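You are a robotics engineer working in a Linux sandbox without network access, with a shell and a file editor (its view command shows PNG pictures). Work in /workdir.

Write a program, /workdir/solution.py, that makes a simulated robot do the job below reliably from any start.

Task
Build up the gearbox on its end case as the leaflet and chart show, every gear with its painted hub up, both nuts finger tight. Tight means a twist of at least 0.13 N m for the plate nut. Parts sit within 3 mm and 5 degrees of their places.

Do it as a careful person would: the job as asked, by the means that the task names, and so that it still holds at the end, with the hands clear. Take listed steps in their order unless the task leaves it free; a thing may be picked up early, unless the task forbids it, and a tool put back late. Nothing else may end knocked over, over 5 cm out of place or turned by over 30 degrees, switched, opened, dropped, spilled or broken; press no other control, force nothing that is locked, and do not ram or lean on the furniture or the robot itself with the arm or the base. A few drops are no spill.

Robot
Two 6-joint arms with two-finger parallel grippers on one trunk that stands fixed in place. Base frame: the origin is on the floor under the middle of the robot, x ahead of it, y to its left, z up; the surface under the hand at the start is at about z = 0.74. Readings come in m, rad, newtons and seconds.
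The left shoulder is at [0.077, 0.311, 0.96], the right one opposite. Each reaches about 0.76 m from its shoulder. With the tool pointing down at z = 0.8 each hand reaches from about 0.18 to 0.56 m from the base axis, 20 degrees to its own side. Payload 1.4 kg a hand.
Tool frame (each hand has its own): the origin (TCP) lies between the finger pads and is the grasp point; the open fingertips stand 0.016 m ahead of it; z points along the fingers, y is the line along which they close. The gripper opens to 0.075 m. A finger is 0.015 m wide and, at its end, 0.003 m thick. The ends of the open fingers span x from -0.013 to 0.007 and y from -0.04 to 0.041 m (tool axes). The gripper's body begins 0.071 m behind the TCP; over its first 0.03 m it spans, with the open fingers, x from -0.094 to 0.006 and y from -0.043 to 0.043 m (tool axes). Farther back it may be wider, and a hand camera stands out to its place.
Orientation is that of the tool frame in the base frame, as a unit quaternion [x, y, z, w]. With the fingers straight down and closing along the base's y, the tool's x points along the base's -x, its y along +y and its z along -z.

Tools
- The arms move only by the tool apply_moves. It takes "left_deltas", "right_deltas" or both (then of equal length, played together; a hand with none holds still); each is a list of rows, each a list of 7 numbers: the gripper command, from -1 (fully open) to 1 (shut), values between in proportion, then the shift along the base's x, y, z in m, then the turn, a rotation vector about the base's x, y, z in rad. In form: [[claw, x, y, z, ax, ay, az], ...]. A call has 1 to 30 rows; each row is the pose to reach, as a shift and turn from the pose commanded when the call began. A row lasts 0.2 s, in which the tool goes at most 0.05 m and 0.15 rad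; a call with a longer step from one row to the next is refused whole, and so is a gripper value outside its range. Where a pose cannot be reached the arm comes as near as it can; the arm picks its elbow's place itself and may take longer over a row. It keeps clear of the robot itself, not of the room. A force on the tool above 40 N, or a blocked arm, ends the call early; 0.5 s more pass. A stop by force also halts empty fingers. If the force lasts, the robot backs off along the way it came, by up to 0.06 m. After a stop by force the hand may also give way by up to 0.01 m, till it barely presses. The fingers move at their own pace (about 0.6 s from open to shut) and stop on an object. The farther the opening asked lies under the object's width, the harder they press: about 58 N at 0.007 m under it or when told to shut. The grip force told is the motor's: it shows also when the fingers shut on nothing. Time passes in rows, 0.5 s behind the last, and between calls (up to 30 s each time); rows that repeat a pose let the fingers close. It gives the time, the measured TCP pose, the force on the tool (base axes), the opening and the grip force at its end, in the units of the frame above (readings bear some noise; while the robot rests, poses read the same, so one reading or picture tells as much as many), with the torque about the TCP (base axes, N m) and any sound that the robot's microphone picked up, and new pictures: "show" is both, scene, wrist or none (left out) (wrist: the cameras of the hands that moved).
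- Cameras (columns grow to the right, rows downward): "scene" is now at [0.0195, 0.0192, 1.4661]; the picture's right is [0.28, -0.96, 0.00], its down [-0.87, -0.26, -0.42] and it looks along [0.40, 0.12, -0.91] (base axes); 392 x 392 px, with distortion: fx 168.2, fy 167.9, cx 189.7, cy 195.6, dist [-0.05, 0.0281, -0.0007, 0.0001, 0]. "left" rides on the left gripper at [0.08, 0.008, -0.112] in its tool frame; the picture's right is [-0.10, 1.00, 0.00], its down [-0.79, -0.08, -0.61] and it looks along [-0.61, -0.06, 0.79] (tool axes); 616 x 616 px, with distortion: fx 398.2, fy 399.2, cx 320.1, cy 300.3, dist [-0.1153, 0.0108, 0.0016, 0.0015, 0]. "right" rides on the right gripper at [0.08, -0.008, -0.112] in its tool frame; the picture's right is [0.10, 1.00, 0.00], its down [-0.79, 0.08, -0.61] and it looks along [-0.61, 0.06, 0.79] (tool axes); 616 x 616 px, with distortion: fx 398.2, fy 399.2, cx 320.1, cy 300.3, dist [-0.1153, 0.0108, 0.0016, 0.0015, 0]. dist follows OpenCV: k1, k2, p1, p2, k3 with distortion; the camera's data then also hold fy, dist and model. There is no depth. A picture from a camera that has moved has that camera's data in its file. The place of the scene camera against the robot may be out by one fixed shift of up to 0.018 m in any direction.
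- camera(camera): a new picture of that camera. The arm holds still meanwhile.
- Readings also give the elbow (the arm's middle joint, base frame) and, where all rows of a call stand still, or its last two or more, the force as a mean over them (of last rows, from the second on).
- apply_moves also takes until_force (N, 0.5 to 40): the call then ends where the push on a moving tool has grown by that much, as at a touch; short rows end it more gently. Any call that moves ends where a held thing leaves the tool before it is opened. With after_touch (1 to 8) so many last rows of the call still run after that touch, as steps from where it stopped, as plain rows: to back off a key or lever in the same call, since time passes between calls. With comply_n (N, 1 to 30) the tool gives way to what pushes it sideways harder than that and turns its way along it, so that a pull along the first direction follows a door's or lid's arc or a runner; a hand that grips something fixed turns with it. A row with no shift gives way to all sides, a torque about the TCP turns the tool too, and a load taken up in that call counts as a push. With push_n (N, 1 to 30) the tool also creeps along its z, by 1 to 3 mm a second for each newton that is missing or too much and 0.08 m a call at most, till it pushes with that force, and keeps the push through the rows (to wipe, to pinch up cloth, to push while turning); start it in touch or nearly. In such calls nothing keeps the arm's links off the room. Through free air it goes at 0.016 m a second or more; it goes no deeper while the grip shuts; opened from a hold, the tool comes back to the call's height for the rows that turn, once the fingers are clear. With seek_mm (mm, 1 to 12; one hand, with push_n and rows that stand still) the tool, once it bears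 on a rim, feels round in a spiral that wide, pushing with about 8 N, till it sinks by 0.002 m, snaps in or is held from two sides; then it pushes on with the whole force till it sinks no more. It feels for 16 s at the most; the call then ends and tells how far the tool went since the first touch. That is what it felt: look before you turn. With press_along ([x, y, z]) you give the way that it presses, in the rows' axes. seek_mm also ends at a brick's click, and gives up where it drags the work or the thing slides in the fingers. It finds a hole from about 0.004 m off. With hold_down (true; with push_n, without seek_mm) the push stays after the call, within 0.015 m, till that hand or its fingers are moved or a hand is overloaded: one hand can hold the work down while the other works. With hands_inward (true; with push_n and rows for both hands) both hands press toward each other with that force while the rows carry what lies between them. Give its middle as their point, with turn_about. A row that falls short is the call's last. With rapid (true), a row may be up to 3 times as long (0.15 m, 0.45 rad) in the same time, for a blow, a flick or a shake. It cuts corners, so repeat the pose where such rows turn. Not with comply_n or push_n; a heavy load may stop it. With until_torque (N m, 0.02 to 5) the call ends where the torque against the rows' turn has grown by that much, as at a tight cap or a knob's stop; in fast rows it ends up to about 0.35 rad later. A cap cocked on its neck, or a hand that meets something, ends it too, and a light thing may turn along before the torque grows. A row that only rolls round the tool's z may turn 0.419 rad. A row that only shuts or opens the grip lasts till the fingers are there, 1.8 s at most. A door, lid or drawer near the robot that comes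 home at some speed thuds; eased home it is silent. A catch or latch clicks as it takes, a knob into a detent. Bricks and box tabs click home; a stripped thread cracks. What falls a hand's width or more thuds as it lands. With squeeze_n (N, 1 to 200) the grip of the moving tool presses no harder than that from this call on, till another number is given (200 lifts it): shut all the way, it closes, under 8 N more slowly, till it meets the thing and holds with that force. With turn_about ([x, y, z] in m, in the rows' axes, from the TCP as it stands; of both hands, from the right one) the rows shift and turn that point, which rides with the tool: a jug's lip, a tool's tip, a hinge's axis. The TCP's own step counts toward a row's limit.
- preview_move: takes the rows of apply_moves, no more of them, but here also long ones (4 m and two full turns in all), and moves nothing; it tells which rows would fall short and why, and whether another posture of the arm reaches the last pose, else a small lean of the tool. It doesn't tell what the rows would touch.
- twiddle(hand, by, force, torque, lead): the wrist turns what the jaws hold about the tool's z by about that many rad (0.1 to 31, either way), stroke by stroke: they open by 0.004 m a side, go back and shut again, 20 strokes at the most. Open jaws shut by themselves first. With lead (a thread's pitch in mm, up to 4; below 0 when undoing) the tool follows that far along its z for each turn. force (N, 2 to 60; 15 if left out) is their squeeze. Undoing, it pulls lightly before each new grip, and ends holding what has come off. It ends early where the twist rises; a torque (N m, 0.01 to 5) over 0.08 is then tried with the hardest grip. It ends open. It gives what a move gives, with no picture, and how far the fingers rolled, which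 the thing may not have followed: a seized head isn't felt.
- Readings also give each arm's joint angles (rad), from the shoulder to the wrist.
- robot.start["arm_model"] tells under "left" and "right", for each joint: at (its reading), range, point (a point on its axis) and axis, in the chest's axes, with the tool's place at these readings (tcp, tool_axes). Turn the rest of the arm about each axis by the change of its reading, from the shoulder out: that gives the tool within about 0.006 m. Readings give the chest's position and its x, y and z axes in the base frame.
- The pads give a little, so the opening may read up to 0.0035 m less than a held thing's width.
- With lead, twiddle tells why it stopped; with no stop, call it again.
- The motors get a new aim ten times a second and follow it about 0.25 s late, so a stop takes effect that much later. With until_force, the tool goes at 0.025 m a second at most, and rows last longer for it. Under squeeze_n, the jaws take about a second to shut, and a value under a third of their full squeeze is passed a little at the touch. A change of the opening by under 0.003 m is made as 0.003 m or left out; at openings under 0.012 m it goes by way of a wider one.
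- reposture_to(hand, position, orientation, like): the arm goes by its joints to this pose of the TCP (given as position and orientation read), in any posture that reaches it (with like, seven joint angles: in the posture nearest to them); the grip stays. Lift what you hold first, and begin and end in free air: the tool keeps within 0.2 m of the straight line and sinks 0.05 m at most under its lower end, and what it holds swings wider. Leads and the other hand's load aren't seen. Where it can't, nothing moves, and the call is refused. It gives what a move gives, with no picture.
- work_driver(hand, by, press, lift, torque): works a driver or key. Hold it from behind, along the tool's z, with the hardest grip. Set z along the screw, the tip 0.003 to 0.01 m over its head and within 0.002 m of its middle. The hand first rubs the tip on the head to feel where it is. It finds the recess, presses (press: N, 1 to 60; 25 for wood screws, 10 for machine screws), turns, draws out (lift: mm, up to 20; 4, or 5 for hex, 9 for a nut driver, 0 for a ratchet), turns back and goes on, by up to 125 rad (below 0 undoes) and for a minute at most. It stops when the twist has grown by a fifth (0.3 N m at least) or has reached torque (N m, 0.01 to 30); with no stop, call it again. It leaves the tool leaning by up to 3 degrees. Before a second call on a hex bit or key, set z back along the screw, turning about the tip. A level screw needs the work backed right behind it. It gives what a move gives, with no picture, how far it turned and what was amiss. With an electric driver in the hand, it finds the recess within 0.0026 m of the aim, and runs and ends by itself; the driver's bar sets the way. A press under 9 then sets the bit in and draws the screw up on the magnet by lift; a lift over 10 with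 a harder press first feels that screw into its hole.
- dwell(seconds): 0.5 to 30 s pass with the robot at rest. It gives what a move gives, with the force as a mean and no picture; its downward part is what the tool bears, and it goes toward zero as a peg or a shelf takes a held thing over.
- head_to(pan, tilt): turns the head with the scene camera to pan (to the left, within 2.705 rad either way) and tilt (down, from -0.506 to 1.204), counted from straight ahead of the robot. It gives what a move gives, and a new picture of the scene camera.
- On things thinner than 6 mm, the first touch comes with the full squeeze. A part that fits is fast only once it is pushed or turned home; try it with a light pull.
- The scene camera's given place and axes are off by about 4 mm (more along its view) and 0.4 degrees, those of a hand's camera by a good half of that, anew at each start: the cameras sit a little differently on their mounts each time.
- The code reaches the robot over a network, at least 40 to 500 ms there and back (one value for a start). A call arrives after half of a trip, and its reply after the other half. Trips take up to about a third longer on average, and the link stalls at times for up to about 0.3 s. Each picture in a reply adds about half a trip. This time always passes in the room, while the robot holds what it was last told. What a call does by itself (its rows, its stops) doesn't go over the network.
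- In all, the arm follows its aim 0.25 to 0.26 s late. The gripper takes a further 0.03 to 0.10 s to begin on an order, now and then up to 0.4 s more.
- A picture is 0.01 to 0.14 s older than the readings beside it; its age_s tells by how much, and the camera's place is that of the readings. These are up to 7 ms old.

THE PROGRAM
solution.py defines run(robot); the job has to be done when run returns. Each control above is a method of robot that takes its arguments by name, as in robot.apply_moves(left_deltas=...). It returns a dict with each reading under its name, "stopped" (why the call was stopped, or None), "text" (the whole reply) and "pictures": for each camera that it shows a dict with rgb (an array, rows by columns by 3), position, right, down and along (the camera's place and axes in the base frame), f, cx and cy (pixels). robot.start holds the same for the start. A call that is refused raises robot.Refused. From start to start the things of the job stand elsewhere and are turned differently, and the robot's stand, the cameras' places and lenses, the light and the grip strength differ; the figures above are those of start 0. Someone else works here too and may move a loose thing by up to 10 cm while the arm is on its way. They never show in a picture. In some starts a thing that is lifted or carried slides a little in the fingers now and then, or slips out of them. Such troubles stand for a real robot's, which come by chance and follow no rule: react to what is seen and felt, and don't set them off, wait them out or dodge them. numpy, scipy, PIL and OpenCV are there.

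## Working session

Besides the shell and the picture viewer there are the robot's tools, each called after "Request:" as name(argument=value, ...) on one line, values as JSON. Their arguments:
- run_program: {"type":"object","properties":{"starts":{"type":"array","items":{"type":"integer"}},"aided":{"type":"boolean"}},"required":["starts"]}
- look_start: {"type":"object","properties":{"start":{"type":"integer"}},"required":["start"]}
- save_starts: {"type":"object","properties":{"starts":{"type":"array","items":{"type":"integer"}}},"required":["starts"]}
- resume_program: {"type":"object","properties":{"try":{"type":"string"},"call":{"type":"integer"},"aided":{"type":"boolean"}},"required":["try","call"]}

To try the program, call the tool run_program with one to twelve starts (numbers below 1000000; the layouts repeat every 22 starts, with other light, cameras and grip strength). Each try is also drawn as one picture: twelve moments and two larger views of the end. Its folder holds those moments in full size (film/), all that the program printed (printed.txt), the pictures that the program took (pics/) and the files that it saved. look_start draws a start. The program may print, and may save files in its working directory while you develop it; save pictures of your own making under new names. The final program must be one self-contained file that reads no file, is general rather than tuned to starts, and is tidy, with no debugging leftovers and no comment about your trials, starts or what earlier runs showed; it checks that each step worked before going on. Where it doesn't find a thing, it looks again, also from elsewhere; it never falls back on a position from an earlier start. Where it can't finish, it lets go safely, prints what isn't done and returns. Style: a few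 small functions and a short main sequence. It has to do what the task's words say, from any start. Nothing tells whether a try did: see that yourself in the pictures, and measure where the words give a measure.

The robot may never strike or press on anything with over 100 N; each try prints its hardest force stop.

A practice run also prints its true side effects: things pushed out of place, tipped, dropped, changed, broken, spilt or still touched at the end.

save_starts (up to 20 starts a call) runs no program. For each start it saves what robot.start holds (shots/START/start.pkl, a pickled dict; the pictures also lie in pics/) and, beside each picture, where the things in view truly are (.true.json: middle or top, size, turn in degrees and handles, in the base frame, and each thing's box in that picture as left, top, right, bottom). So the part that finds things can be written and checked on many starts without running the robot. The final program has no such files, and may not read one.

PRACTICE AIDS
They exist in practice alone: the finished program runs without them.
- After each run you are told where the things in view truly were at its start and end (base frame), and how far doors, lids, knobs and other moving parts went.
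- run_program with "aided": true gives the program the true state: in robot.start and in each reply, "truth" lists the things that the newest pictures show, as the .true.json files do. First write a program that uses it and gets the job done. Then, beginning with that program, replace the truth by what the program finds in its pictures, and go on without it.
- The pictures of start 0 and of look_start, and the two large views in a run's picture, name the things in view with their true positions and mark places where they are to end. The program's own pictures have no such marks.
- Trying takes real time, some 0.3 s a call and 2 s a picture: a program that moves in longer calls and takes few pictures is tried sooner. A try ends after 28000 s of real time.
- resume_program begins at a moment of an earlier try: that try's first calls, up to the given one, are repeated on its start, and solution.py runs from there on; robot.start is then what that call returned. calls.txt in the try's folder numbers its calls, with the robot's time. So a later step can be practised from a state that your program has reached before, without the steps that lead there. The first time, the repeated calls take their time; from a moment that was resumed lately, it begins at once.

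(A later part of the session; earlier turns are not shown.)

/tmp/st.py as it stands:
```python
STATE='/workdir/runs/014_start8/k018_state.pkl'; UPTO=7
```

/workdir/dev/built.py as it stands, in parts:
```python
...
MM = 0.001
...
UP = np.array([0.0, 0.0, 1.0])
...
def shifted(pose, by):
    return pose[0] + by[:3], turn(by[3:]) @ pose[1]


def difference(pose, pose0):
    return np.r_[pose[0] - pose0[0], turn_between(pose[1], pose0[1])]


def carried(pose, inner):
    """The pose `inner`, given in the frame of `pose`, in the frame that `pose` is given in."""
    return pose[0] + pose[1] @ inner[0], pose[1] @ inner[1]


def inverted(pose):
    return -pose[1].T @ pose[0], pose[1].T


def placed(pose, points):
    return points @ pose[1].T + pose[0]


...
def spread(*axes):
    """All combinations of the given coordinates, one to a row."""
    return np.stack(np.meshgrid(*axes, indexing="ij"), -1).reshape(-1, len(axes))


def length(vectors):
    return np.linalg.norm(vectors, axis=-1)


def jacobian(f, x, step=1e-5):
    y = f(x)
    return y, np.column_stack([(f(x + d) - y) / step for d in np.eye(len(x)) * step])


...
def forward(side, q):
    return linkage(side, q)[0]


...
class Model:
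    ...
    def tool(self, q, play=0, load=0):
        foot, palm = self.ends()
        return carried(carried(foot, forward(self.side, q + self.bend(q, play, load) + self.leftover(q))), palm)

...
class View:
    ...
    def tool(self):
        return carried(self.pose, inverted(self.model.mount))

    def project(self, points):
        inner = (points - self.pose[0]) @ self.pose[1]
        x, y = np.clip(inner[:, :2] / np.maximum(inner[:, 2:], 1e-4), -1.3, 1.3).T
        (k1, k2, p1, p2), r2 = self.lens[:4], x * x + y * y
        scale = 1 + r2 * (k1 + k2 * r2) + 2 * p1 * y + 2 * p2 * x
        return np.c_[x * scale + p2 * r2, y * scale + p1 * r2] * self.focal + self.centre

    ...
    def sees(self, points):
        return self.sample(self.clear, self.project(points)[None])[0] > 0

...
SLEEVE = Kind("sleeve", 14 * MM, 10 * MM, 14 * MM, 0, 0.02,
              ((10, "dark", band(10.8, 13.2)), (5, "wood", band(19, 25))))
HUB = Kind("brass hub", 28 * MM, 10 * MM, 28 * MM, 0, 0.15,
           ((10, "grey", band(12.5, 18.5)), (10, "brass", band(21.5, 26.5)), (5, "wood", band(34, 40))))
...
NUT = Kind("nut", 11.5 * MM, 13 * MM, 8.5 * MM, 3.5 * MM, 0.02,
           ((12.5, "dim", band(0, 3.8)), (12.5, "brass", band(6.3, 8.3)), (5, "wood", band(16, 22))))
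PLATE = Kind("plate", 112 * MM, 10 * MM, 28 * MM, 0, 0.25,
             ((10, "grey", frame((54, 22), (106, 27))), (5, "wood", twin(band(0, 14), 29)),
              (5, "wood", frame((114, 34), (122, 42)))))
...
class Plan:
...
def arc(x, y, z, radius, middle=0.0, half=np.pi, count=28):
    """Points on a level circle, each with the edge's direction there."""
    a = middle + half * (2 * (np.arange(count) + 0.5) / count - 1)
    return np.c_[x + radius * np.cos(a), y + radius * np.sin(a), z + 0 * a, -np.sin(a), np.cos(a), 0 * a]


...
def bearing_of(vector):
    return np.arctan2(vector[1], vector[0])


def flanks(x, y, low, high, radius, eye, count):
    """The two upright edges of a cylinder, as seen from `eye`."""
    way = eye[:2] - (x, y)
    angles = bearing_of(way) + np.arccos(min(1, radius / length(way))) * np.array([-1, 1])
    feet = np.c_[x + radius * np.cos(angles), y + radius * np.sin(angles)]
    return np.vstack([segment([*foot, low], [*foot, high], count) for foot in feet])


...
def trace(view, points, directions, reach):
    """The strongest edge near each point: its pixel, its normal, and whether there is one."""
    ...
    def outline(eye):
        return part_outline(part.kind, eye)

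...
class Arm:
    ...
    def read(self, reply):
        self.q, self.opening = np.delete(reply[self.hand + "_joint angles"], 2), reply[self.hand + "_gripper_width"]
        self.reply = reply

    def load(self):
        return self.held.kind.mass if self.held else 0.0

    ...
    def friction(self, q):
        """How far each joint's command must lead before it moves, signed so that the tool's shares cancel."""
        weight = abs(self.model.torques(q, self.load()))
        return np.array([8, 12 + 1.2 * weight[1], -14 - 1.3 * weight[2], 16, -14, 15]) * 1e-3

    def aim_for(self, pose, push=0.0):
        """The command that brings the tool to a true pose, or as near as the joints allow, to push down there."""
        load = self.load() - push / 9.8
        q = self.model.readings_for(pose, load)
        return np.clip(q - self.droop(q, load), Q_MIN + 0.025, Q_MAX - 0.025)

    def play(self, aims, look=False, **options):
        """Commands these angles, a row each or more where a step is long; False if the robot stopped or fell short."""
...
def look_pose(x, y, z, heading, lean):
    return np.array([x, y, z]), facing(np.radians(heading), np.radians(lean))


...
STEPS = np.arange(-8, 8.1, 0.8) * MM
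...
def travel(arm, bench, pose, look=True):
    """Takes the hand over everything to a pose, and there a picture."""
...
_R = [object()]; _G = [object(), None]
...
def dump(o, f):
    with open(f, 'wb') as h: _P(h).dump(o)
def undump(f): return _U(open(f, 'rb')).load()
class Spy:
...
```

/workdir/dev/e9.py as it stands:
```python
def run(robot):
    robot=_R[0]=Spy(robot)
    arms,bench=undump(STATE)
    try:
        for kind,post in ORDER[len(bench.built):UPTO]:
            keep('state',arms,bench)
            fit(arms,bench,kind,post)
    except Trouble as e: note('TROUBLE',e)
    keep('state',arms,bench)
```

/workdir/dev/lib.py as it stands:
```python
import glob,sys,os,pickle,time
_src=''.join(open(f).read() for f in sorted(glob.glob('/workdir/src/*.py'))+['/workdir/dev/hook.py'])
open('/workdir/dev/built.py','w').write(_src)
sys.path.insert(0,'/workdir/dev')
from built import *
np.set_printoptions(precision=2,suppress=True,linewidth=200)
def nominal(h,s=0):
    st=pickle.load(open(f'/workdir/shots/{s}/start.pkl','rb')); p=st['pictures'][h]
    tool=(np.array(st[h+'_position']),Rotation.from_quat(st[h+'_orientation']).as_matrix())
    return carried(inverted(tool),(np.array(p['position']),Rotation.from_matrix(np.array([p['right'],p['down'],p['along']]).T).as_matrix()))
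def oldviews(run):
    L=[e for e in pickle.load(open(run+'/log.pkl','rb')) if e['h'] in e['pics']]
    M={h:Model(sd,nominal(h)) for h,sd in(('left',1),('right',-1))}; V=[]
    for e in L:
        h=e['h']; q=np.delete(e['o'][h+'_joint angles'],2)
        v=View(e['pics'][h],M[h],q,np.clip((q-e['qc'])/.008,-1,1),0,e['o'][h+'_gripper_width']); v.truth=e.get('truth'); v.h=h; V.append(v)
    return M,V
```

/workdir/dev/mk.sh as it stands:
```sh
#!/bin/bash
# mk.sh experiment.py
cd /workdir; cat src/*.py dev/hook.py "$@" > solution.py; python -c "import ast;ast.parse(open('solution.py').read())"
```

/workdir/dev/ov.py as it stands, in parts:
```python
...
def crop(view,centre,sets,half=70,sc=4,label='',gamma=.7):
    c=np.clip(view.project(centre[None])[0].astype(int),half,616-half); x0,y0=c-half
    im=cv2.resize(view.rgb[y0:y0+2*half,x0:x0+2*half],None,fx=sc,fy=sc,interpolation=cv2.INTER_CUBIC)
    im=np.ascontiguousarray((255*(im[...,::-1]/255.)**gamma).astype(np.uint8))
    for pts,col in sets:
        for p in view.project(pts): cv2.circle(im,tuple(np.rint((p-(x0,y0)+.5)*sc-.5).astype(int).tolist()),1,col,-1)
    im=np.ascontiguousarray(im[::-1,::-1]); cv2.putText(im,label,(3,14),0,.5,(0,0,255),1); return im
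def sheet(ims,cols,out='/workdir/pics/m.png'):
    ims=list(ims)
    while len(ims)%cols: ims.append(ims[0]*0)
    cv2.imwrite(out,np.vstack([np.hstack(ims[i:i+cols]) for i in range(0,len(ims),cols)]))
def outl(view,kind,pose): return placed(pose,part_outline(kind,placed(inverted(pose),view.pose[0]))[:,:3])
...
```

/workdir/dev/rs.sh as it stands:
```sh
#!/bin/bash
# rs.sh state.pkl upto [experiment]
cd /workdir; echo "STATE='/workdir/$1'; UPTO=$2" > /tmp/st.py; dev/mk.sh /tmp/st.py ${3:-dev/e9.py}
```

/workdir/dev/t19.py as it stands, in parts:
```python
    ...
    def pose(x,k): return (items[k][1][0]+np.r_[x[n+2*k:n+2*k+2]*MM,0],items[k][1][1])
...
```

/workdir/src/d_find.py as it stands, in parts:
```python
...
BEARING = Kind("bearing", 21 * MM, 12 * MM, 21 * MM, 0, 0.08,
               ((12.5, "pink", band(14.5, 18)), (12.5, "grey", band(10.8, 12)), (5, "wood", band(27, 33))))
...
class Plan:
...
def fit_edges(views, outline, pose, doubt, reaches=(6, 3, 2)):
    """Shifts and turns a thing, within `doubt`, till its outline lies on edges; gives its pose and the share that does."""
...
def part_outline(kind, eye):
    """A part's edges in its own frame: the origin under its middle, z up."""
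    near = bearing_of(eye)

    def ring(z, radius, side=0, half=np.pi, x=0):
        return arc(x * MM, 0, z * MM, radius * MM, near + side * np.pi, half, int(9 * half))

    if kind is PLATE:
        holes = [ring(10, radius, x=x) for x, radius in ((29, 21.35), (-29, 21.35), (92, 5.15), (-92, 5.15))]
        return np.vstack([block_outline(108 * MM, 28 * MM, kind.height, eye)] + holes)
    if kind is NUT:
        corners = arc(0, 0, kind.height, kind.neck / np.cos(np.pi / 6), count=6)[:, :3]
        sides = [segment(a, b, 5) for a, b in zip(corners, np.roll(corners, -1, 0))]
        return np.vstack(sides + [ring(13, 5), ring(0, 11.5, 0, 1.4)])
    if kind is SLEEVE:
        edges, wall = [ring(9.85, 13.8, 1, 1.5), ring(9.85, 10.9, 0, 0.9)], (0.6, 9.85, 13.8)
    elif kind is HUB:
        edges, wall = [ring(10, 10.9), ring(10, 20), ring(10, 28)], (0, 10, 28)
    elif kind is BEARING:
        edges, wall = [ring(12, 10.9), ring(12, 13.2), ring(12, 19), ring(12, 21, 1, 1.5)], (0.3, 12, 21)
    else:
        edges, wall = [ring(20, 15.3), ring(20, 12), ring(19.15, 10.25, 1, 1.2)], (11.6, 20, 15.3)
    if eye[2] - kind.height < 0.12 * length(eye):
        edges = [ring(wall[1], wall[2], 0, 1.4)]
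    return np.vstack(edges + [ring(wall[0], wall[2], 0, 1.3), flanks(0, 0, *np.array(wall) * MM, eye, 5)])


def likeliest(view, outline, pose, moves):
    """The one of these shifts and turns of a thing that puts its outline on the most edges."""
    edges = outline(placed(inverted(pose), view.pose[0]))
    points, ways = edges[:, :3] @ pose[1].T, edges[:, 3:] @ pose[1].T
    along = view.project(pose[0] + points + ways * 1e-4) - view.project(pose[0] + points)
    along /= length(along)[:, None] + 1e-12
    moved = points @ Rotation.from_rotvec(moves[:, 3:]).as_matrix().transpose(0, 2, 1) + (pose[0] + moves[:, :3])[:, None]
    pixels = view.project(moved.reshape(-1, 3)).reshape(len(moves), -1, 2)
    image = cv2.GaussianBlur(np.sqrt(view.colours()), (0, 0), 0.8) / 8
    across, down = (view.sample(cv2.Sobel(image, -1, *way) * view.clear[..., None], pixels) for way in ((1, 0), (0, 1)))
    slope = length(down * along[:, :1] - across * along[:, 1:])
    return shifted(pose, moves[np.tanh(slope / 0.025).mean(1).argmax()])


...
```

View /workdir/pics/m.png

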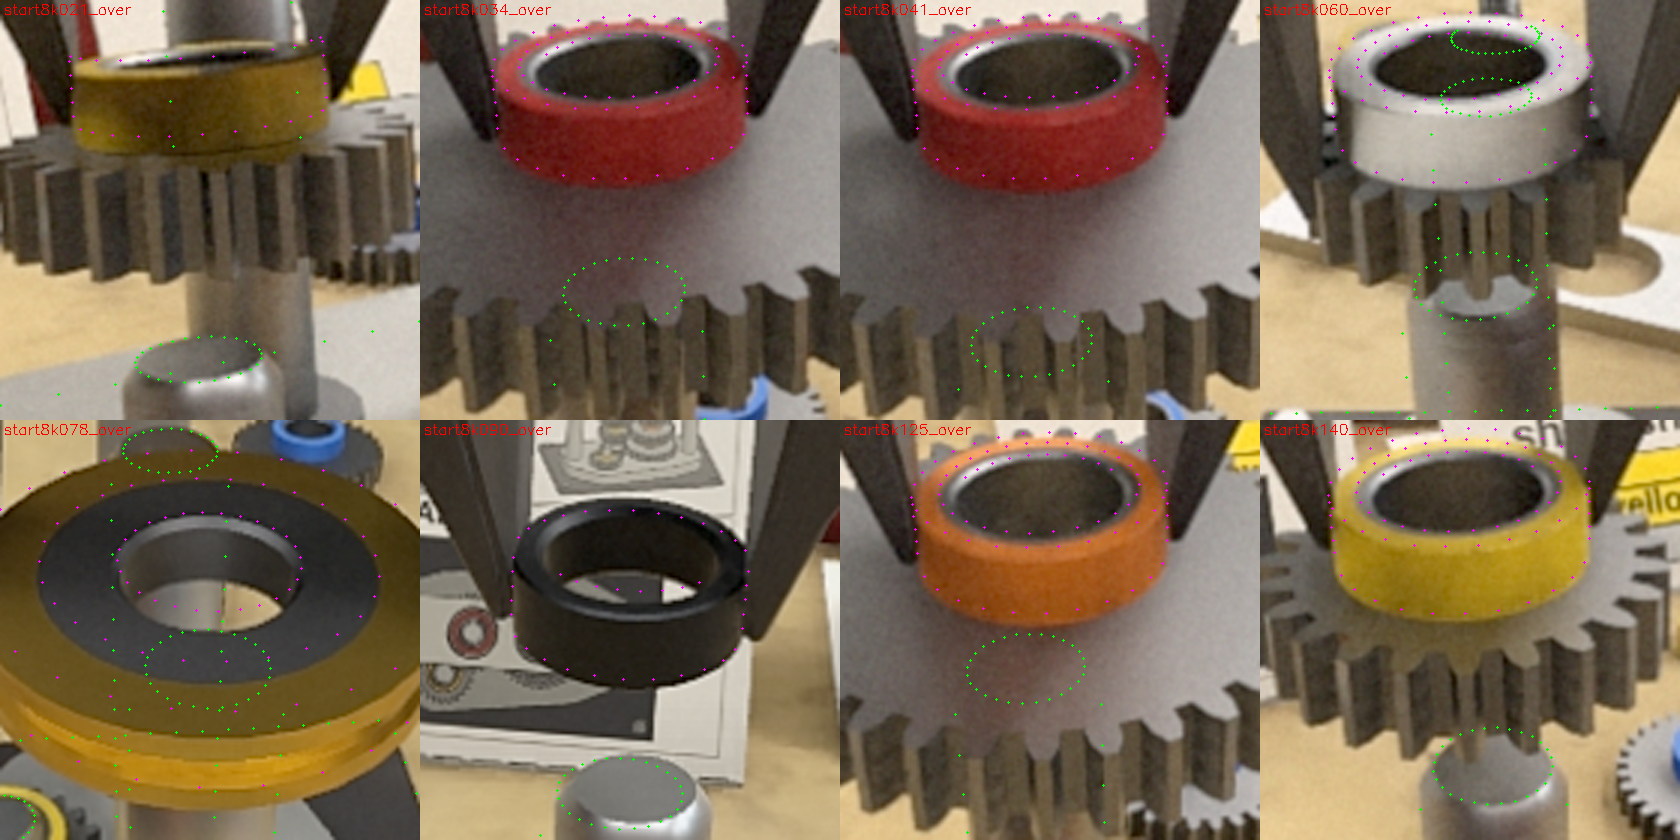

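```bash
cd /workdir; cat dev/t19.py; cat > /tmp/z.py <<'EOF'
import sys; sys.path.insert(0,'/workdir/dev')
from ov import *
ims=[]
for f in ['016_start8/k041_over','016_start8/k090_over','016_start8/k140_over','016_start8/k078_over']:
    o=undump('/workdir/runs/'+f+'.pkl'); v=o[0]; P=carried(v.tool(),o[1].pose); k=o[1].kind
    ims.append(crop(v,placed(P,np.array([0,0,k.height-.004])),[],half=52,sc=7,gamma=.55))
sheet(ims,2)
EOF
python /tmp/z.py
```

```text
import sys; sys.path.insert(0,'/workdir/dev')
from ov import *
from scipy.optimize import least_squares
def fitdims(items,outline,p0,sig,free_xy=True,reaches=(5,3,2,1.5)):
    """items: (view,pose); outline(eye,p)"""
    p0=np.array(p0,float); n=len(p0); x=np.r_[p0,np.zeros(2*len(items))]
    def pose(x,k): return (items[k][1][0]+np.r_[x[n+2*k:n+2*k+2]*MM,0],items[k][1][1])
    for reach in reaches:
        F=[]
        for k,(v,_) in enumerate(items):
            P=pose(x,k); e=outline(placed(inverted(P),v.pose[0]),x[:n]*MM); F.append(trace(v,placed(P,e[:,:3]),e[:,3:]@P[1].T,reach))
        def res(x):
            r=[]
            for k,(v,_) in enumerate(items):
                P=pose(x,k); e=outline(placed(inverted(P),v.pose[0]),x[:n]*MM); at,nn,g=F[k]
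                r.append((((v.project(placed(P,e[:,:3]))-at)*nn).sum(1))[g])
            return np.concatenate(r+[(x[:n]-p0)/sig,x[n:]/(5 if free_xy else .3)])
        s=least_squares(res,x,loss='cauchy',f_scale=reach/5,diff_step=None,max_nfev=8); x=s.x
    return x,[pose(x,k) for k in range(len(items))],(abs(s.fun)<.6).mean()
if __name__=='__main__':
    S=[undump(f) for f in sorted(glob.glob('runs/011_start*/k*_see.pkl'))]
    G=[(v,p.pose) for v,p in S if 'gear' in p.kind.name and v.pose[1][2,2]<-.2]
    o=lambda eye,p:np.vstack([arc(0,0,p[0],p[1]),arc(0,0,p[0],p[2]),arc(0,0,p[3],p[1],bearing_of(eye),1.3,14),flanks(0,0,p[3],p[0],p[1],eye,4),arc(0,0,p[4],p[5],bearing_of(eye)+np.pi,1.2,14)])
    x,P,sh=fitdims(G,o,[20,15,12,10.5,19.2,10.25],1.); print('gear',x,sh)
    ims=[crop(v,p[0]+UP*.015,[(placed(p,o(placed(inverted(p),v.pose[0]),x[:6]*MM)[:,:3]),(255,0,255))],50,4) for (v,_),p in zip(G,P)]
    G=[(v,p.pose) for v,p in S if p.kind is SLEEVE]
    o=lambda eye,p:np.vstack([arc(0,0,p[0],p[1],bearing_of(eye)+np.pi,1.5,14),arc(0,0,p[0],p[2],bearing_of(eye),.9,14),arc(0,0,p[3],p[1],bearing_of(eye),1.3,14),flanks(0,0,0,p[0],p[1],eye,4),arc(0,0,p[3],p[4],bearing_of(eye)+np.pi,.8,14)])
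    x,P,sh=fitdims(G,o,[10,14,11,0,10.25],1.,reaches=(9,5,3,2,1.5)); print('sleeve',x,sh)
    ims+=[crop(v,p[0]+UP*.005,[(placed(p,o(placed(inverted(p),v.pose[0]),x[:5]*MM)[:,:3]),(255,0,255))],50,4) for (v,_),p in zip(G,P)]
    for r in ('011_start0','011_start8'):
        arms,bench=undump(f'runs/{r}/k018_state.pkl'); V=[g.view for g in bench.grains]+[undump(f)[0] for f in glob.glob(f'runs/{r}/k*_over.pkl')]
        for v in V: v.clear[:]=1; v.clear[380:]=0; v.clear[:5]=0; v.clear[:,:5]=0; v.clear[:,-5:]=0
        V=[v for v in V if length(v.pose[0]-bench.at(LEFT,.15))<.3]
        o=lambda eye,p:np.vstack([arc(0,y,p[0],p[1]) for y in(p[6],-p[6])]+[arc(0,y,p[2],p[3]) for y in(p[7],-p[7])]+[arc(0,y,p[4],p[5]) for y in(p[7],-p[7])]+[arc(p[8],p[9],p[10],p[1])])
        x,P,sh=fitdims([(v,bench.case) for v in V],o,[157,7.8,143.5,11,163,4,29,92,-35.5,49.5,54],2.,False); print(r,len(V),x[:11],sh)
        for v in V[-2:]: ims.append(crop(v,bench.at(PILLARS[0],.15),[(placed(bench.case,o(0,x[:11]*MM)[:,:3]),(255,0,255))],50,4))
    sheet(ims,5)
```

View /workdir/pics/m.png

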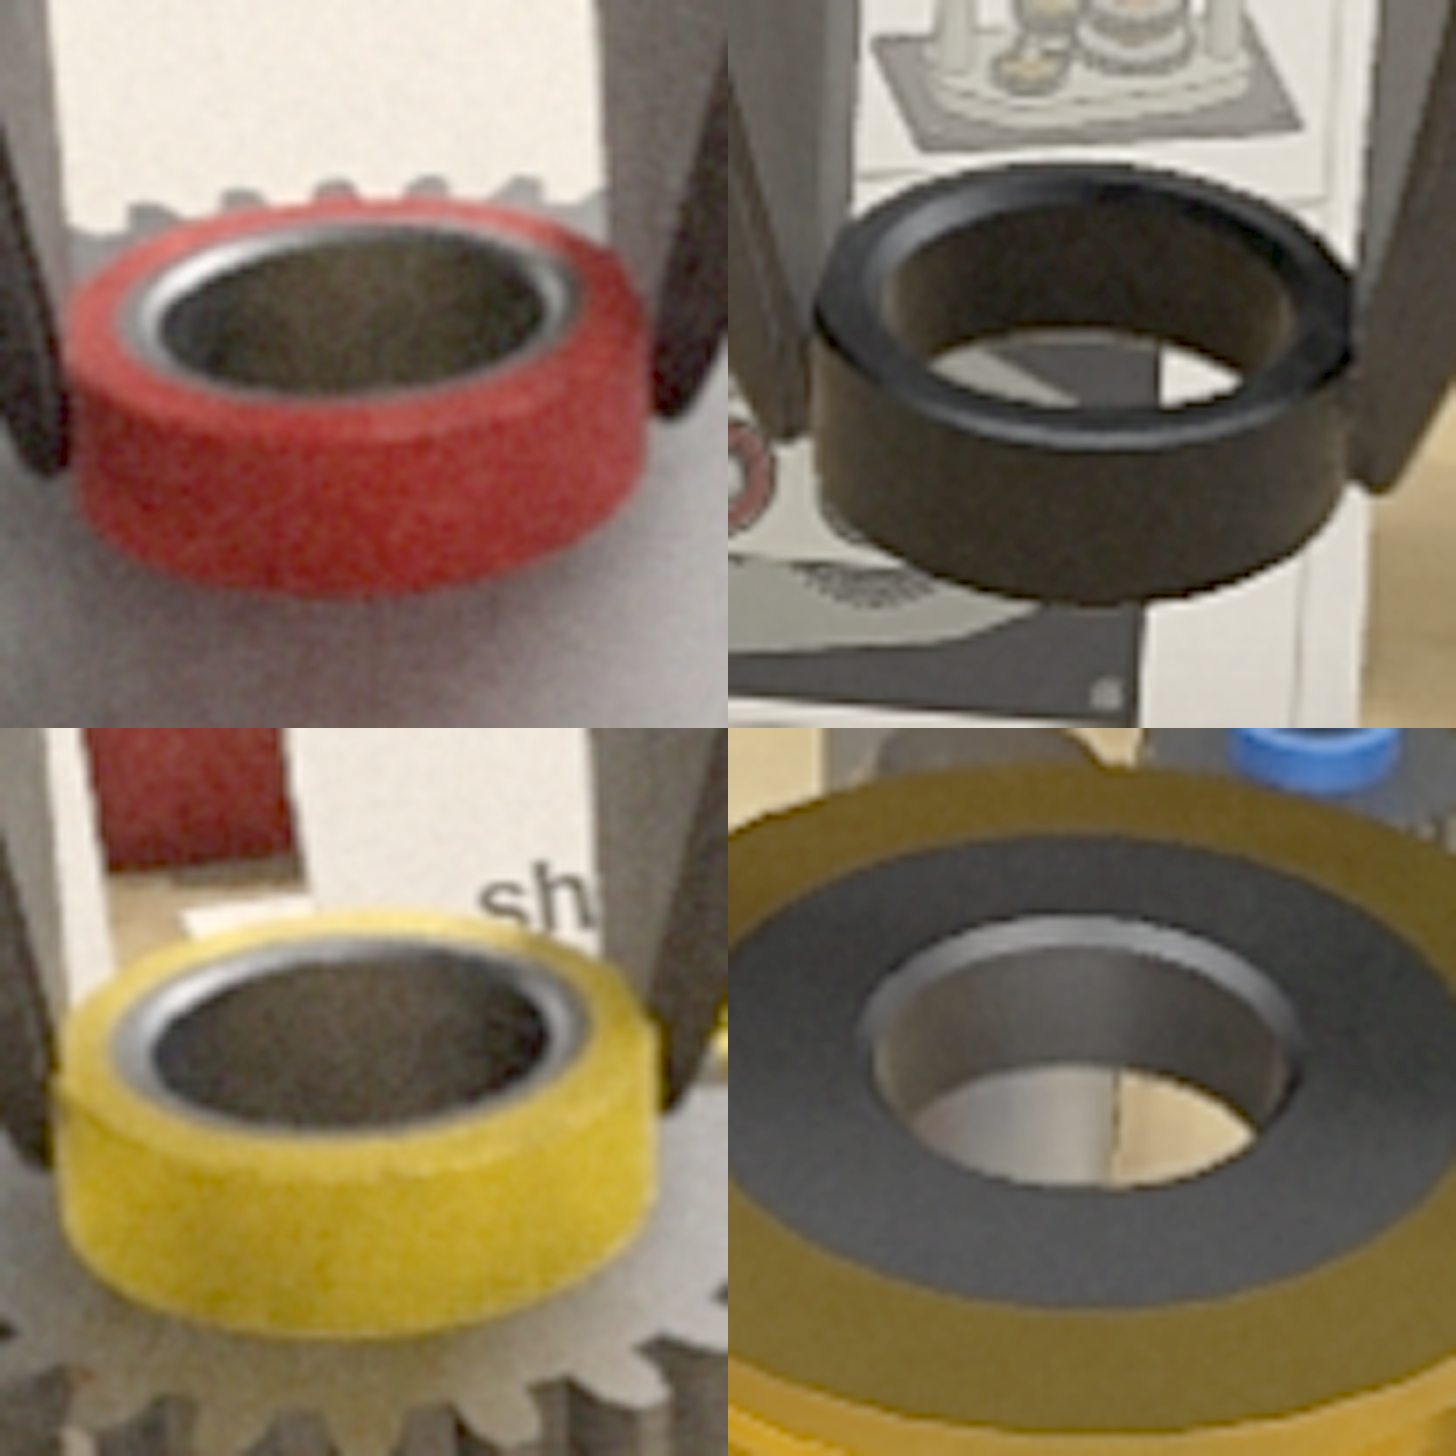

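```bash
cd /workdir; cat > dev/t21.py <<'EOF'
import sys; sys.path.insert(0,'/workdir/dev')
from ov import *
from scipy.optimize import least_squares
def fitdims(items,outline,p0,sig,reaches=(5,3,2,1.5,1.5)):
    """items: (view,pose,doubt6); alternate poses and dims"""
    p0=np.array(p0,float); n=len(p0); p=p0.copy(); X=np.zeros((len(items),6))
    for reach in reaches:
        F=[]
        for (v,P,d),x in zip(items,X):
            P=shifted(P,x); e=outline(placed(inverted(P),v.pose[0]),p*MM); F.append((placed(inverted(P),v.pose[0]),trace(v,placed(P,e[:,:3]),e[:,3:]@P[1].T,reach)))
        for it in range(3):
            H=np.zeros((n+6*len(items),)*2); g=np.zeros(len(H)); H[:n,:n]=np.diag(np.ones(n)/np.array(sig)**2); g[:n]=(p-p0)/np.array(sig)**2; R=[]
            for k,((v,P,d),(eye,(at,nn,good))) in enumerate(zip(items,F)):
                f=lambda y:((v.project(placed(shifted(P,y[n:]),outline(eye,y[:n]*MM)[:,:3]))-at)*nn).sum(1)[good]
                r,J=jacobian(f,np.r_[p,X[k]],1e-5); w=1/(1+(r/(reach/4))**2)*2; i=np.r_[:n,n+6*k:n+6*k+6]
                H[np.ix_(i,i)]+=(J.T*w)@J; g[i]+=J.T@(w*r); dd=(np.array(d)+1e-6)**-2.; H[i[n:],i[n:]]+=dd; g[i[n:]]+=dd*X[k]; R.append(r)
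            dx=np.linalg.solve(H,g); p-=dx[:n]; X-=dx[n:].reshape(-1,6)
    return p,[shifted(P,x) for (v,P,d),x in zip(items,X)],np.array([(abs(r)<.6).mean() for r in R]),X
def items(test,runs):
    I=[]
    for f in sorted(sum([glob.glob(f'runs/{r}/k*_see.pkl')+glob.glob(f'runs/{r}/k*_over.pkl') for r in runs],[])):
        try: o=undump(f)
        except Exception as e: continue
        v,part=o[:2]
        if not test(part.kind): continue
        if '_see' in f: I.append((v,part.pose,[.003,.003,.0005,0,0,0.05*(part.kind in (NUT,PLATE))]))
        else: I.append((v,carried(v.tool(),part.pose),[.0015]*3+[.015]*3))
    return I
def R(eye,z,r,side=0,half=np.pi): return arc(0,0,z,r,bearing_of(eye)+side*np.pi,half,int(10*half))
def go(name,I,o,p0,sig=1.,half=50):
    I=[i for i in I if placed(inverted(i[1]),i[0].pose[0])[2]>.045]
    p,P,sh,X=fitdims(I,o,p0,np.ones(len(p0))*sig); print(name,p,'\n',sh); print((X*1e3).round(1)[[i[2][3]>0 for i in I]])
    return [crop(i[0],q[0]+UP*.01,[(placed(q,o(placed(inverted(q),i[0].pose[0]),p*MM)[:,:3]),(255,0,255))],half,200/half) if 200%half==0 else None for i,q in zip(I,P) if i[2][3]>0]
if __name__=='__main__':
    runs=['011_*','016_*']
    o=lambda e,p:np.vstack([R(e,.02,p[0],1,1.),R(e,.02,p[1]),R(e,p[2],p[3],0,1.3),flanks(0,0,.0125,.019,p[3],e,5),R(e,p[4],p[5],1,1.2)])
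    go('gear',items(lambda k:'gear' in k.name,runs),o,[14.6,12,11.6,15.3,19.15,10.25],[1,1,1,1,1,1])
    o=lambda e,p:np.vstack([R(e,.01,p[0],1,1.),R(e,.01,p[1],0,.6),R(e,0,p[2],0,1.),flanks(0,0,.001,.009,p[3],e,5),R(e,p[4],.01025,1,.6)])
    go('sleeve',items(lambda k:k is SLEEVE,runs),o,[13.3,11,13.3,14,.8],[1,1,1,.1,1])
    o=lambda e,p:np.vstack([R(e,.01,p[0]),R(e,.01,p[1]),R(e,.01,p[2]),R(e,0,p[3],0,1.),R(e,p[4],.01025,1,.6)])
    go('hub',items(lambda k:k is HUB,runs),o,[11.1,20,27.5,27.5,.8],[1,.1,1,1,1])
EOF
sed -i 's/cv2.resize(view.rgb\[y0:y0+2\*half,x0:x0+2\*half\],None,fx=sc,fy=sc/cv2.resize(view.rgb[y0:y0+2*half,x0:x0+2*half],None,fx=sc,fy=sc/' dev/ov.py; time python dev/t21.py
```

```text
gear [14.44 11.43 10.88 15.32 19.09  9.61] 
 [0.9  0.97 1.   0.96 1.   0.93 0.92  nan 0.96 1.   0.88 0.81 0.96 0.75 0.84 1.   0.96 1.   0.92 0.91 0.76 0.96 0.79]
[[  0.1  -0.2   0.3  -0.2  -0.    0. ]
 [  0.3   0.1   0.5  -0.7  -1.5   0. ]
 [  0.    0.    0.    0.    0.    0. ]
 [ -0.    0.2  -0.2   0.4  -0.2  -0. ]
 [  0.3  -0.4  -0.6  -3.5  -0.8   0. ]
 [ -1.   -0.5   0.6  -4.8 -13.1   0.1]
 [  0.   -0.1  -0.1   0.6  -3.9  -0. ]
 [ -0.8  -0.3  -0.    2.6 -11.8  -0. ]
 [ -0.1   0.3   0.2  -1.5 -11.5   0.1]]
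sleeve [14.65 13.03 13.95 13.97  2.23] 
 [0.93 1.   0.96 0.7 ]
[[ -0.   -0.3  -0.2  -0.2  -0.2   0. ]
 [ -1.2   0.1   0.8   2.6 -34.8  -0.5]]
hub [11.19 19.96 27.96 27.85  0.92] 
 [ nan 1.   0.67 0.99 0.84]
[[-0.1 -0.1  0.   1.3  1.4 -0. ]
 [ 0.1  0.6 -1.  -0.4 -9.2  0.1]]/workdir/dev/t21.py:18: RuntimeWarning: Mean of empty slice.
  return p,[shifted(P,x) for (v,P,d),x in zip(items,X)],np.array([(abs(r)<.6).mean() for r in R]),X
numpy/_core/_methods.py:144: RuntimeWarning: invalid value encountered in scalar divide
  ret = ret.dtype.type(ret / rcount)

real	0m2.929s
user	0m2.755s
sys	0m0.308s
```

```bash
cd /workdir; python - <<'EOF'
p='src/d_find.py'; s=open(p).read()
a=s.index("    if kind is SLEEVE:\n        edges, wall"); b=s.index("def likeliest")
s=s[:a]+'''    steep = eye[2] - kind.height > 0.1 * length(eye)
    if kind is SLEEVE:
        wall, edges = (1, 9, 14), [ring(10, 13.3, 1, 1.1), ring(0, 13.4, 0, 1.1), ring(10, 11.1, 0, 0.7), ring(0.8, 10.2, 1, 0.7)]
    elif kind is HUB:
        wall, edges = (0, 10, 28), [ring(10, 28, 1, 1.5), ring(0, 27.8, 0, 1), ring(10, 11.2), ring(10, 20), ring(10, 28, 0, 1.5)]
    elif kind is BEARING:
        wall, edges = (1, 11, 21), [ring(12, 20.5, 1, 1.1), ring(0, 20.5, 0, 1.1), ring(12, 11), ring(12, 13.2), ring(12, 19)]
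    else:
        wall, edges = (12, 19, 15.3), [ring(20, 14.45, 1, 1.1), ring(10.9, 15.3, 0, 1.3), ring(20, 11.45), ring(19.1, 9.7, 1, 1.2)]
    return np.vstack(edges[:None if steep else 2] + [flanks(0, 0, *np.array(wall) * MM, eye, 6)])


'''+s[b:]
open(p,'w').write(s)
EOF
cat > dev/t22.py <<'EOF'
import sys; sys.path.insert(0,'/workdir/dev')
from ov import *
ims=[]
for f in sys.argv[3:]:
    o=undump(f); v,part=o[:2]; tool=v.tool(); P=carried(tool,part.pose); kind=part.kind
    outline=lambda eye:part_outline(kind,eye)
    slips = spread(STEPS, [0], STEPS, [0], np.linspace(-0.4, 0.4, 17), [0]) @ block_diag(tool[1], tool[1]).T
    d=[1.5*MM]*3+[.03]*3
    a=fit_edges([v],outline,P,d,(4,3,2)); b=fit_edges([v],outline,likeliest(v,outline,P,slips),d,(3,2,2))
    rel=lambda p:(difference(carried(inverted(tool),p),part.pose)*1e3).round(1)
    print(f[5:],kind.name[:6],'%.2f'%a[1],rel(a[0]),'| %.2f'%b[1],rel(b[0]))
    best=max(a,b,key=lambda x:x[1])[0]
    ims.append(crop(v,placed(P,np.array([0,0,kind.height-.006])),[(outl(v,kind,best),(255,0,255))],half=int(sys.argv[1]),sc=int(sys.argv[2]),gamma=.6))
sheet(ims,4)
EOF
python dev/t22.py 56 3 runs/016_start8/k*_over.pkl runs/011_start8/k068_over.pkl runs/014_start0/k022_over.pkl runs/014_start8/k022_over.pkl runs/011_start0/k*_over.pkl
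```

```text
016_start8/k021_over.pkl yellow 0.61 [ 1.1 -0.2  0.9 -1.6 16.6  1.7] | 0.55 [ 0.1 -0.1  5.7  1.3 96.6 -1.7]
016_start8/k034_over.pkl red ge 0.50 [ 0.2 -0.6  0.3 13.8 -3.6 -9.7] | 0.50 [-1.   0.1  2.5  0.1  1.4 -0.1]
016_start8/k041_over.pkl red ge 0.38 [  0.2  -1.2  -0.1  33.2 -30.3 -23.1] | 0.54 [ -1.6  -0.1   3.4   1.6 -38.3  -1.1]
016_start8/k060_over.pkl white  0.57 [ 0.2  0.  -0.1 -3.2  2.4  1.9] | 0.38 [ -7.8  -0.    6.6  -3.6 358.7   3.1]
016_start8/k078_over.pkl brass  0.52 [-0.2  0.1  1.2  7.4 -5.4 -3.3] | 0.89 [  1.2  -0.1   0.1   4.4 -58.7  -1.9]
016_start8/k090_over.pkl sleeve 0.31 [  0.3  -0.   -0.3   0.9 -31.5  -0.4] | 0.86 [  -2.1    0.     2.2   -4.3 -156.5    2.5]
016_start8/k125_over.pkl orange 0.60 [  0.3   0.1   0.1   2.8 -12.8  -1.7] | 0.55 [  0.7  -0.1  -0.5 -16.9 -40.4   9.3]
016_start8/k140_over.pkl yellow 0.45 [ 0.2  0.2  0.9  1.1 19.  -0.4] | 0.55 [-0.1  0.1  1.3  1.7 17.1 -0.8]
011_start8/k068_over.pkl sleeve 0.00 [ 0.  0.  0. -0.  0. -0.] | 0.50 [ -7.1   0.1  -5.6  -5.5 397.    4.9]
014_start0/k022_over.pkl yellow 0.42 [-0.1  0.   0.4 -2.5  1.4  2.5] | 0.36 [  4.    0.2   1.   -4.2 248.9   5.5]
014_start8/k022_over.pkl yellow 0.53 [-0.3  0.5 -0.2  5.2 -6.  -6.4] | 0.68 [  3.   -0.   -2.4  -2.4 103.5   3.2]
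011_start0/k024_over.pkl yellow 0.00 [ 0.  0.  0. -0. -0. -0.] | 0.25 [-7.9 -0.1 -7.2 -6.7 42.3  8.7]
011_start0/k034_over.pkl red ge 0.08 [-0.3 -0.1 -0.2  0.4 -0.8 -0.3] | 0.42 [ -5.4   0.    0.9   0.6 302.1  -0.5]
011_start0/k044_over.pkl white  0.17 [-0.1  0.3 -0.  -0.4 -0.1  0.3] | 0.25 [ -6.1  -0.    1.   -0.1 351.2   0.1]
```

View /workdir/pics/m.png

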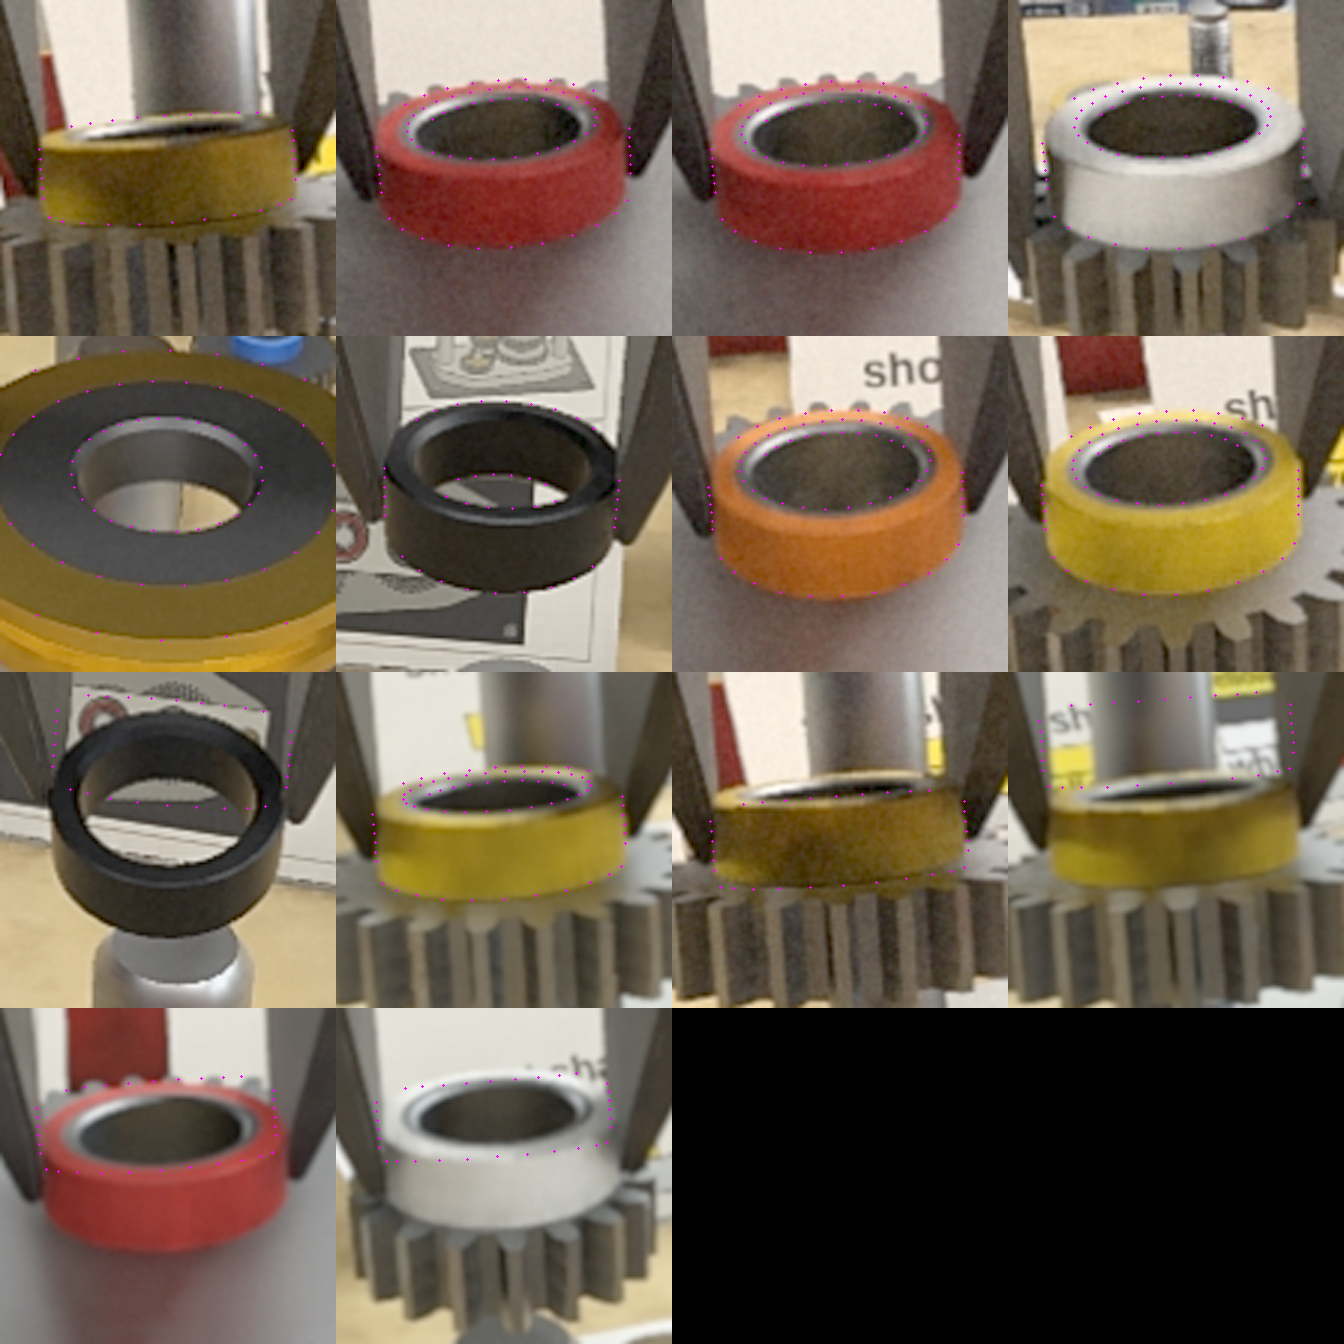

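```bash
cd /workdir; cat > dev/e10.py <<'EOF'
def run(robot):
    robot=_R[0]=Spy(robot)
    arms,bench=undump(STATE)
    arm=arms[0]; R=[]
    arm.gap=.04
    for P in [(.55,.15,.92,-15,35),(.62,.42,.83,10,40),(.42,.25,.85,-10,20)]:
        pose=look_pose(*P); travel(arm,bench,pose,look=False); T=arm.aim_for(pose); F=abs(arm.friction(T))
        def rec(tag):
            r=arm.q-T; R.append((P,tag,r,difference(forward(1,arm.q),forward(1,T))))
        for name,st in (('q8',np.r_[1,2.1,np.linspace(2.1,1.3,8),0]),('q16',np.r_[1,np.linspace(2.0,0.8,16),0]),('q26',np.r_[1,np.linspace(1.9,0.9,26),0])):
            for k in range(5):
                arm.play([T+arm.friction(T)*s*(-1)**i for i,s in enumerate(st)]); rec(name)
        for name,s,n in (('ppp4',np.array([1,1,1,1,-1,1]),4),('pmp4',np.array([1,1,-1,1,-1,1]),4),('ppp9',np.array([1,1,1,1,-1,1]),9),('ppp2',np.array([1,1,1,1,-1,1]),2)):
            for k in range(5):
                back=T-s*(.02+F); a=T-s*.02+s*F*.8; b=T+s*F*.8
                arm.play([(back+arm.aim)/2,back,back]+list(np.linspace(a,b,n+1))+[b]); rec(name)
    pickle.dump(R,open('res.pkl','wb'))
EOF
dev/rs.sh runs/014_start8/k018_state.pkl 7 dev/e10.py
```

```text
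(no output)
```

Request:
resume_program(try="014_start8", call=18)

```text
start 8: the program ran to its end; ended at 415 s after 108 calls; force stops 0; side effects: none; picture: runs/017_start8/film.png
truly, at the start (base frame, m): eighteen tooth gear middle [0.582, 0.22, 0.75], turned 62.0 degrees; forty tooth gear middle [0.644, 0.413, 0.75], turned -104.0 degrees; twenty-three tooth gear middle [0.524, 0.423, 0.75], turned -44.0 degrees; spacer sleeve middle [0.449, -0.456, 0.745], turned -121.0 degrees; synchro hub middle [0.569, -0.42, 0.745], turned -167.0 degrees; twenty-three tooth gear middle [0.355, 0.176, 0.75], turned 33.0 degrees; thirty-five tooth gear middle [0.397, 0.303, 0.75], turned 107.0 degrees; spacer sleeve middle [0.405, -0.315, 0.745], turned -75.0 degrees; spacer sleeve middle [0.717, -0.224, 0.745], turned 3.0 degrees; twenty-seven tooth gear middle [0.421, 0.426, 0.75], turned 104.0 degrees; thirty-one tooth gear middle [0.583, 0.311, 0.75], turned -4.0 degrees; spacer sleeve middle [0.482, -0.321, 0.745], turned -50.0 degrees; synchro hub middle [0.368, -0.011, 0.745], turned -100.0 degrees; thirty-one tooth gear middle [0.653, -0.072, 0.75], turned -87.0 degrees; twenty-seven tooth gear middle [0.507, 0.215, 0.75], turned 23.0 degrees; sealed bearing middle [0.344, -0.251, 0.746], turned 25.0 degrees
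truly, at the end (base frame, m): eighteen tooth gear middle [0.582, 0.22, 0.75], turned 62.0 degrees; forty tooth gear middle [0.644, 0.413, 0.75], turned -104.0 degrees; twenty-three tooth gear middle [0.524, 0.423, 0.75], turned -44.0 degrees; spacer sleeve middle [0.449, -0.456, 0.745], turned -121.0 degrees; synchro hub middle [0.569, -0.42, 0.745], turned -167.0 degrees; twenty-three tooth gear middle [0.355, 0.176, 0.75], turned 33.0 degrees; thirty-five tooth gear middle [0.397, 0.303, 0.75], turned 107.0 degrees; spacer sleeve middle [0.405, -0.315, 0.745], turned -75.0 degrees; spacer sleeve middle [0.717, -0.224, 0.745], turned 3.0 degrees; twenty-seven tooth gear middle [0.421, 0.426, 0.75], turned 104.0 degrees; spacer sleeve middle [0.482, -0.321, 0.745], turned -50.0 degrees; synchro hub middle [0.368, -0.011, 0.745], turned -100.0 degrees; thirty-one tooth gear middle [0.653, -0.072, 0.75], turned -87.0 degrees; twenty-seven tooth gear middle [0.507, 0.215, 0.75], turned 23.0 degrees; sealed bearing middle [0.344, -0.251, 0.746], turned 25.0 degrees; sealed bearing middle [0.669, -0.363, 0.746], turned -6.0 degrees
```

```bash
cd /workdir; cat > /tmp/a.py <<'EOF'
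import pickle,numpy as np,sys
np.set_printoptions(precision=1,suppress=True,linewidth=200,formatter={'float':lambda x:'%5.1f'%x})
R=pickle.load(open(sys.argv[1],'rb'))
from collections import defaultdict
D=defaultdict(list)
for P,t,r,d in R: D[t,P].append(np.r_[r,d[:3]]*1e3)
for (t,P),v in sorted(D.items()):
    v=np.array(v); print(t.ljust(6),P[0],'mean',v.mean(0),'sd',v.std(0,ddof=1))
EOF
python /tmp/a.py runs/017_start8/res.pkl
```

```text
pmp4   0.42 mean [  1.2   0.6   3.0  -0.7   0.5   4.3  -1.0  -0.4  -1.0] sd [  1.1   3.0   3.5   3.4   2.0   2.2   0.8   0.3   0.8]
pmp4   0.55 mean [ -1.6  -2.7   5.8  -5.4  -1.7   1.1  -0.0   0.5  -0.1] sd [  1.2   2.9   6.1   6.2   2.6   2.3   0.4   0.5   0.7]
pmp4   0.62 mean [  1.1  -5.2   6.9  -5.9  -0.4   1.9  -0.0  -0.8   1.2] sd [  1.1   1.1   4.4   5.0   3.4   1.7   0.7   0.3   0.9]
ppp2   0.42 mean [  1.4  -2.4   3.4   0.1   0.5   1.3  -1.0  -0.4  -0.1] sd [  1.9   3.7   7.0   2.7   1.4   2.7   1.6   0.6   0.8]
ppp2   0.55 mean [  1.8  -1.3   4.4  -4.4  -2.1   1.7  -0.5  -1.3  -0.4] sd [  2.6   3.1   4.3   2.8   2.8   2.9   0.7   1.1   1.1]
ppp2   0.62 mean [  4.9  -3.2   2.3  -5.5   1.6   3.3   1.4  -2.5   1.7] sd [  1.4   7.4  18.8  10.9   2.4   2.0   2.3   0.9   1.3]
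ppp4   0.42 mean [  0.4  -2.6   6.0  -2.1  -3.1   0.9  -1.4  -0.5  -0.6] sd [  2.1   2.0   3.4   2.9   2.8   2.8   0.5   0.4   0.6]
ppp4   0.55 mean [  0.8  -0.9  -0.2   1.6   0.7   2.5  -0.4  -0.3   0.4] sd [  2.2   5.2   5.9   4.0   1.7   1.9   0.9   1.3   1.1]
ppp4   0.62 mean [  1.1  -5.2   7.3  -4.3  -1.4   1.7  -0.5  -1.0   0.8] sd [  1.1   1.1   5.0   3.8   1.2   3.6   1.2   0.7   1.3]
ppp9   0.42 mean [  3.2  -1.8   5.0  -0.7   1.1   5.7  -1.6  -1.1  -0.7] sd [  1.8   2.3   2.9   4.2   1.5   0.4   0.4   0.6   0.5]
ppp9   0.55 mean [  0.6  -3.9   1.4  -1.2  -0.5   2.1  -0.1  -0.5   1.6] sd [  2.0   3.0   2.7   4.3   2.6   3.0   0.9   0.9   1.1]
ppp9   0.62 mean [ -0.3  -2.0   6.7  -2.9  -2.4   3.1  -1.1  -0.6  -0.9] sd [  2.0   3.4   3.7   2.9   1.4   1.1   1.2   1.1   2.4]
q16    0.42 mean [  0.6   0.4   5.6  -0.9   2.3   0.3  -1.8   0.4  -1.6] sd [  1.3   0.0   4.8   2.9   0.4   1.1   1.1   0.7   1.2]
q16    0.55 mean [  1.2   0.3   6.4  -1.0   1.9   1.1  -1.5   0.1  -2.3] sd [  1.1   0.4   2.6   1.7   1.1   1.1   0.4   0.7   0.7]
q16    0.62 mean [  1.1   4.8   7.9  -1.1   0.4   0.7  -2.5  -1.2  -5.4] sd [  1.1   1.8   5.9   2.0   1.1   0.9   1.3   0.5   1.2]
q26    0.42 mean [ -0.6   0.4   4.4  -0.5   2.1  -0.9  -1.4   0.8  -1.3] sd [  1.8   0.0   0.9   1.1   0.5   0.5   0.5   0.7   0.3]
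q26    0.55 mean [ -0.4   0.5   4.0   3.2   0.7  -0.1  -1.6   0.8  -2.0] sd [  1.1   0.0   2.5   2.2   1.7   1.4   0.2   0.6   0.7]
q26    0.62 mean [  1.9   3.6   4.3   1.5   1.2   1.1  -1.8  -1.4  -3.8] sd [  1.2   0.0   3.3   1.8   0.9   1.1   0.8   0.8   1.1]
q8     0.42 mean [ -2.0   0.4   3.0  -1.1   0.5  -2.3  -0.7   1.0  -0.9] sd [  2.0   0.0   2.3   1.3   2.0   1.1   1.1   0.5   0.7]
q8     0.55 mean [  0.8  -1.9   8.8  -5.0   1.9  -1.7  -1.0   0.3  -1.6] sd [  1.7   3.1   6.7   1.3   1.1   0.9   1.4   0.9   2.5]
q8     0.62 mean [  0.9   5.0   4.3  -0.9   2.0   0.7  -1.6  -0.6  -4.3] sd [  1.4   5.9   9.2   5.2   1.7   1.7   1.7   0.7   3.6]
```

```bash
cd /workdir; cat > /tmp/z.py <<'EOF'
import sys; sys.path.insert(0,'/workdir/dev')
from ov import *
ims=[]
for f in ['016_start8/k034_over','016_start8/k125_over','016_start8/k140_over','016_start8/k060_over']:
    o=undump('/workdir/runs/'+f+'.pkl'); v=o[0]; P=carried(v.tool(),o[1].pose); k=o[1].kind
    outline=lambda eye:part_outline(k,eye)
    Q,sh=fit_edges([v],outline,P,[1.5*MM]*3+[.03]*3,(4,3,2))
    e=outline(placed(inverted(Q),v.pose[0])); pts=placed(Q,e[:,:3]); at,nn,g=trace(v,pts,e[:,3:]@Q[1].T,2)
    r=((v.project(pts)-at)*nn).sum(1); s=v.sees(pts)
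    print(sh,len(e),s.sum(),g.sum(),(g&(abs(r)<.8)).sum())
    ims.append(crop(v,placed(P,np.array([0,0,k.height-.004])),[(pts[g&(abs(r)<.8)],(0,255,0)),(pts[g&(abs(r)>=.8)],(255,0,255)),(pts[s&~g],(255,0,0)),(pts[~s],(0,0,0))],half=52,sc=5,gamma=.55))
sheet(ims,2)
EOF
python /tmp/z.py
```

```text
0.5 70 56 38 34
0.5964912280701754 70 57 37 31
0.4482758620689655 70 58 34 32
0.5714285714285714 70 56 29 29
```

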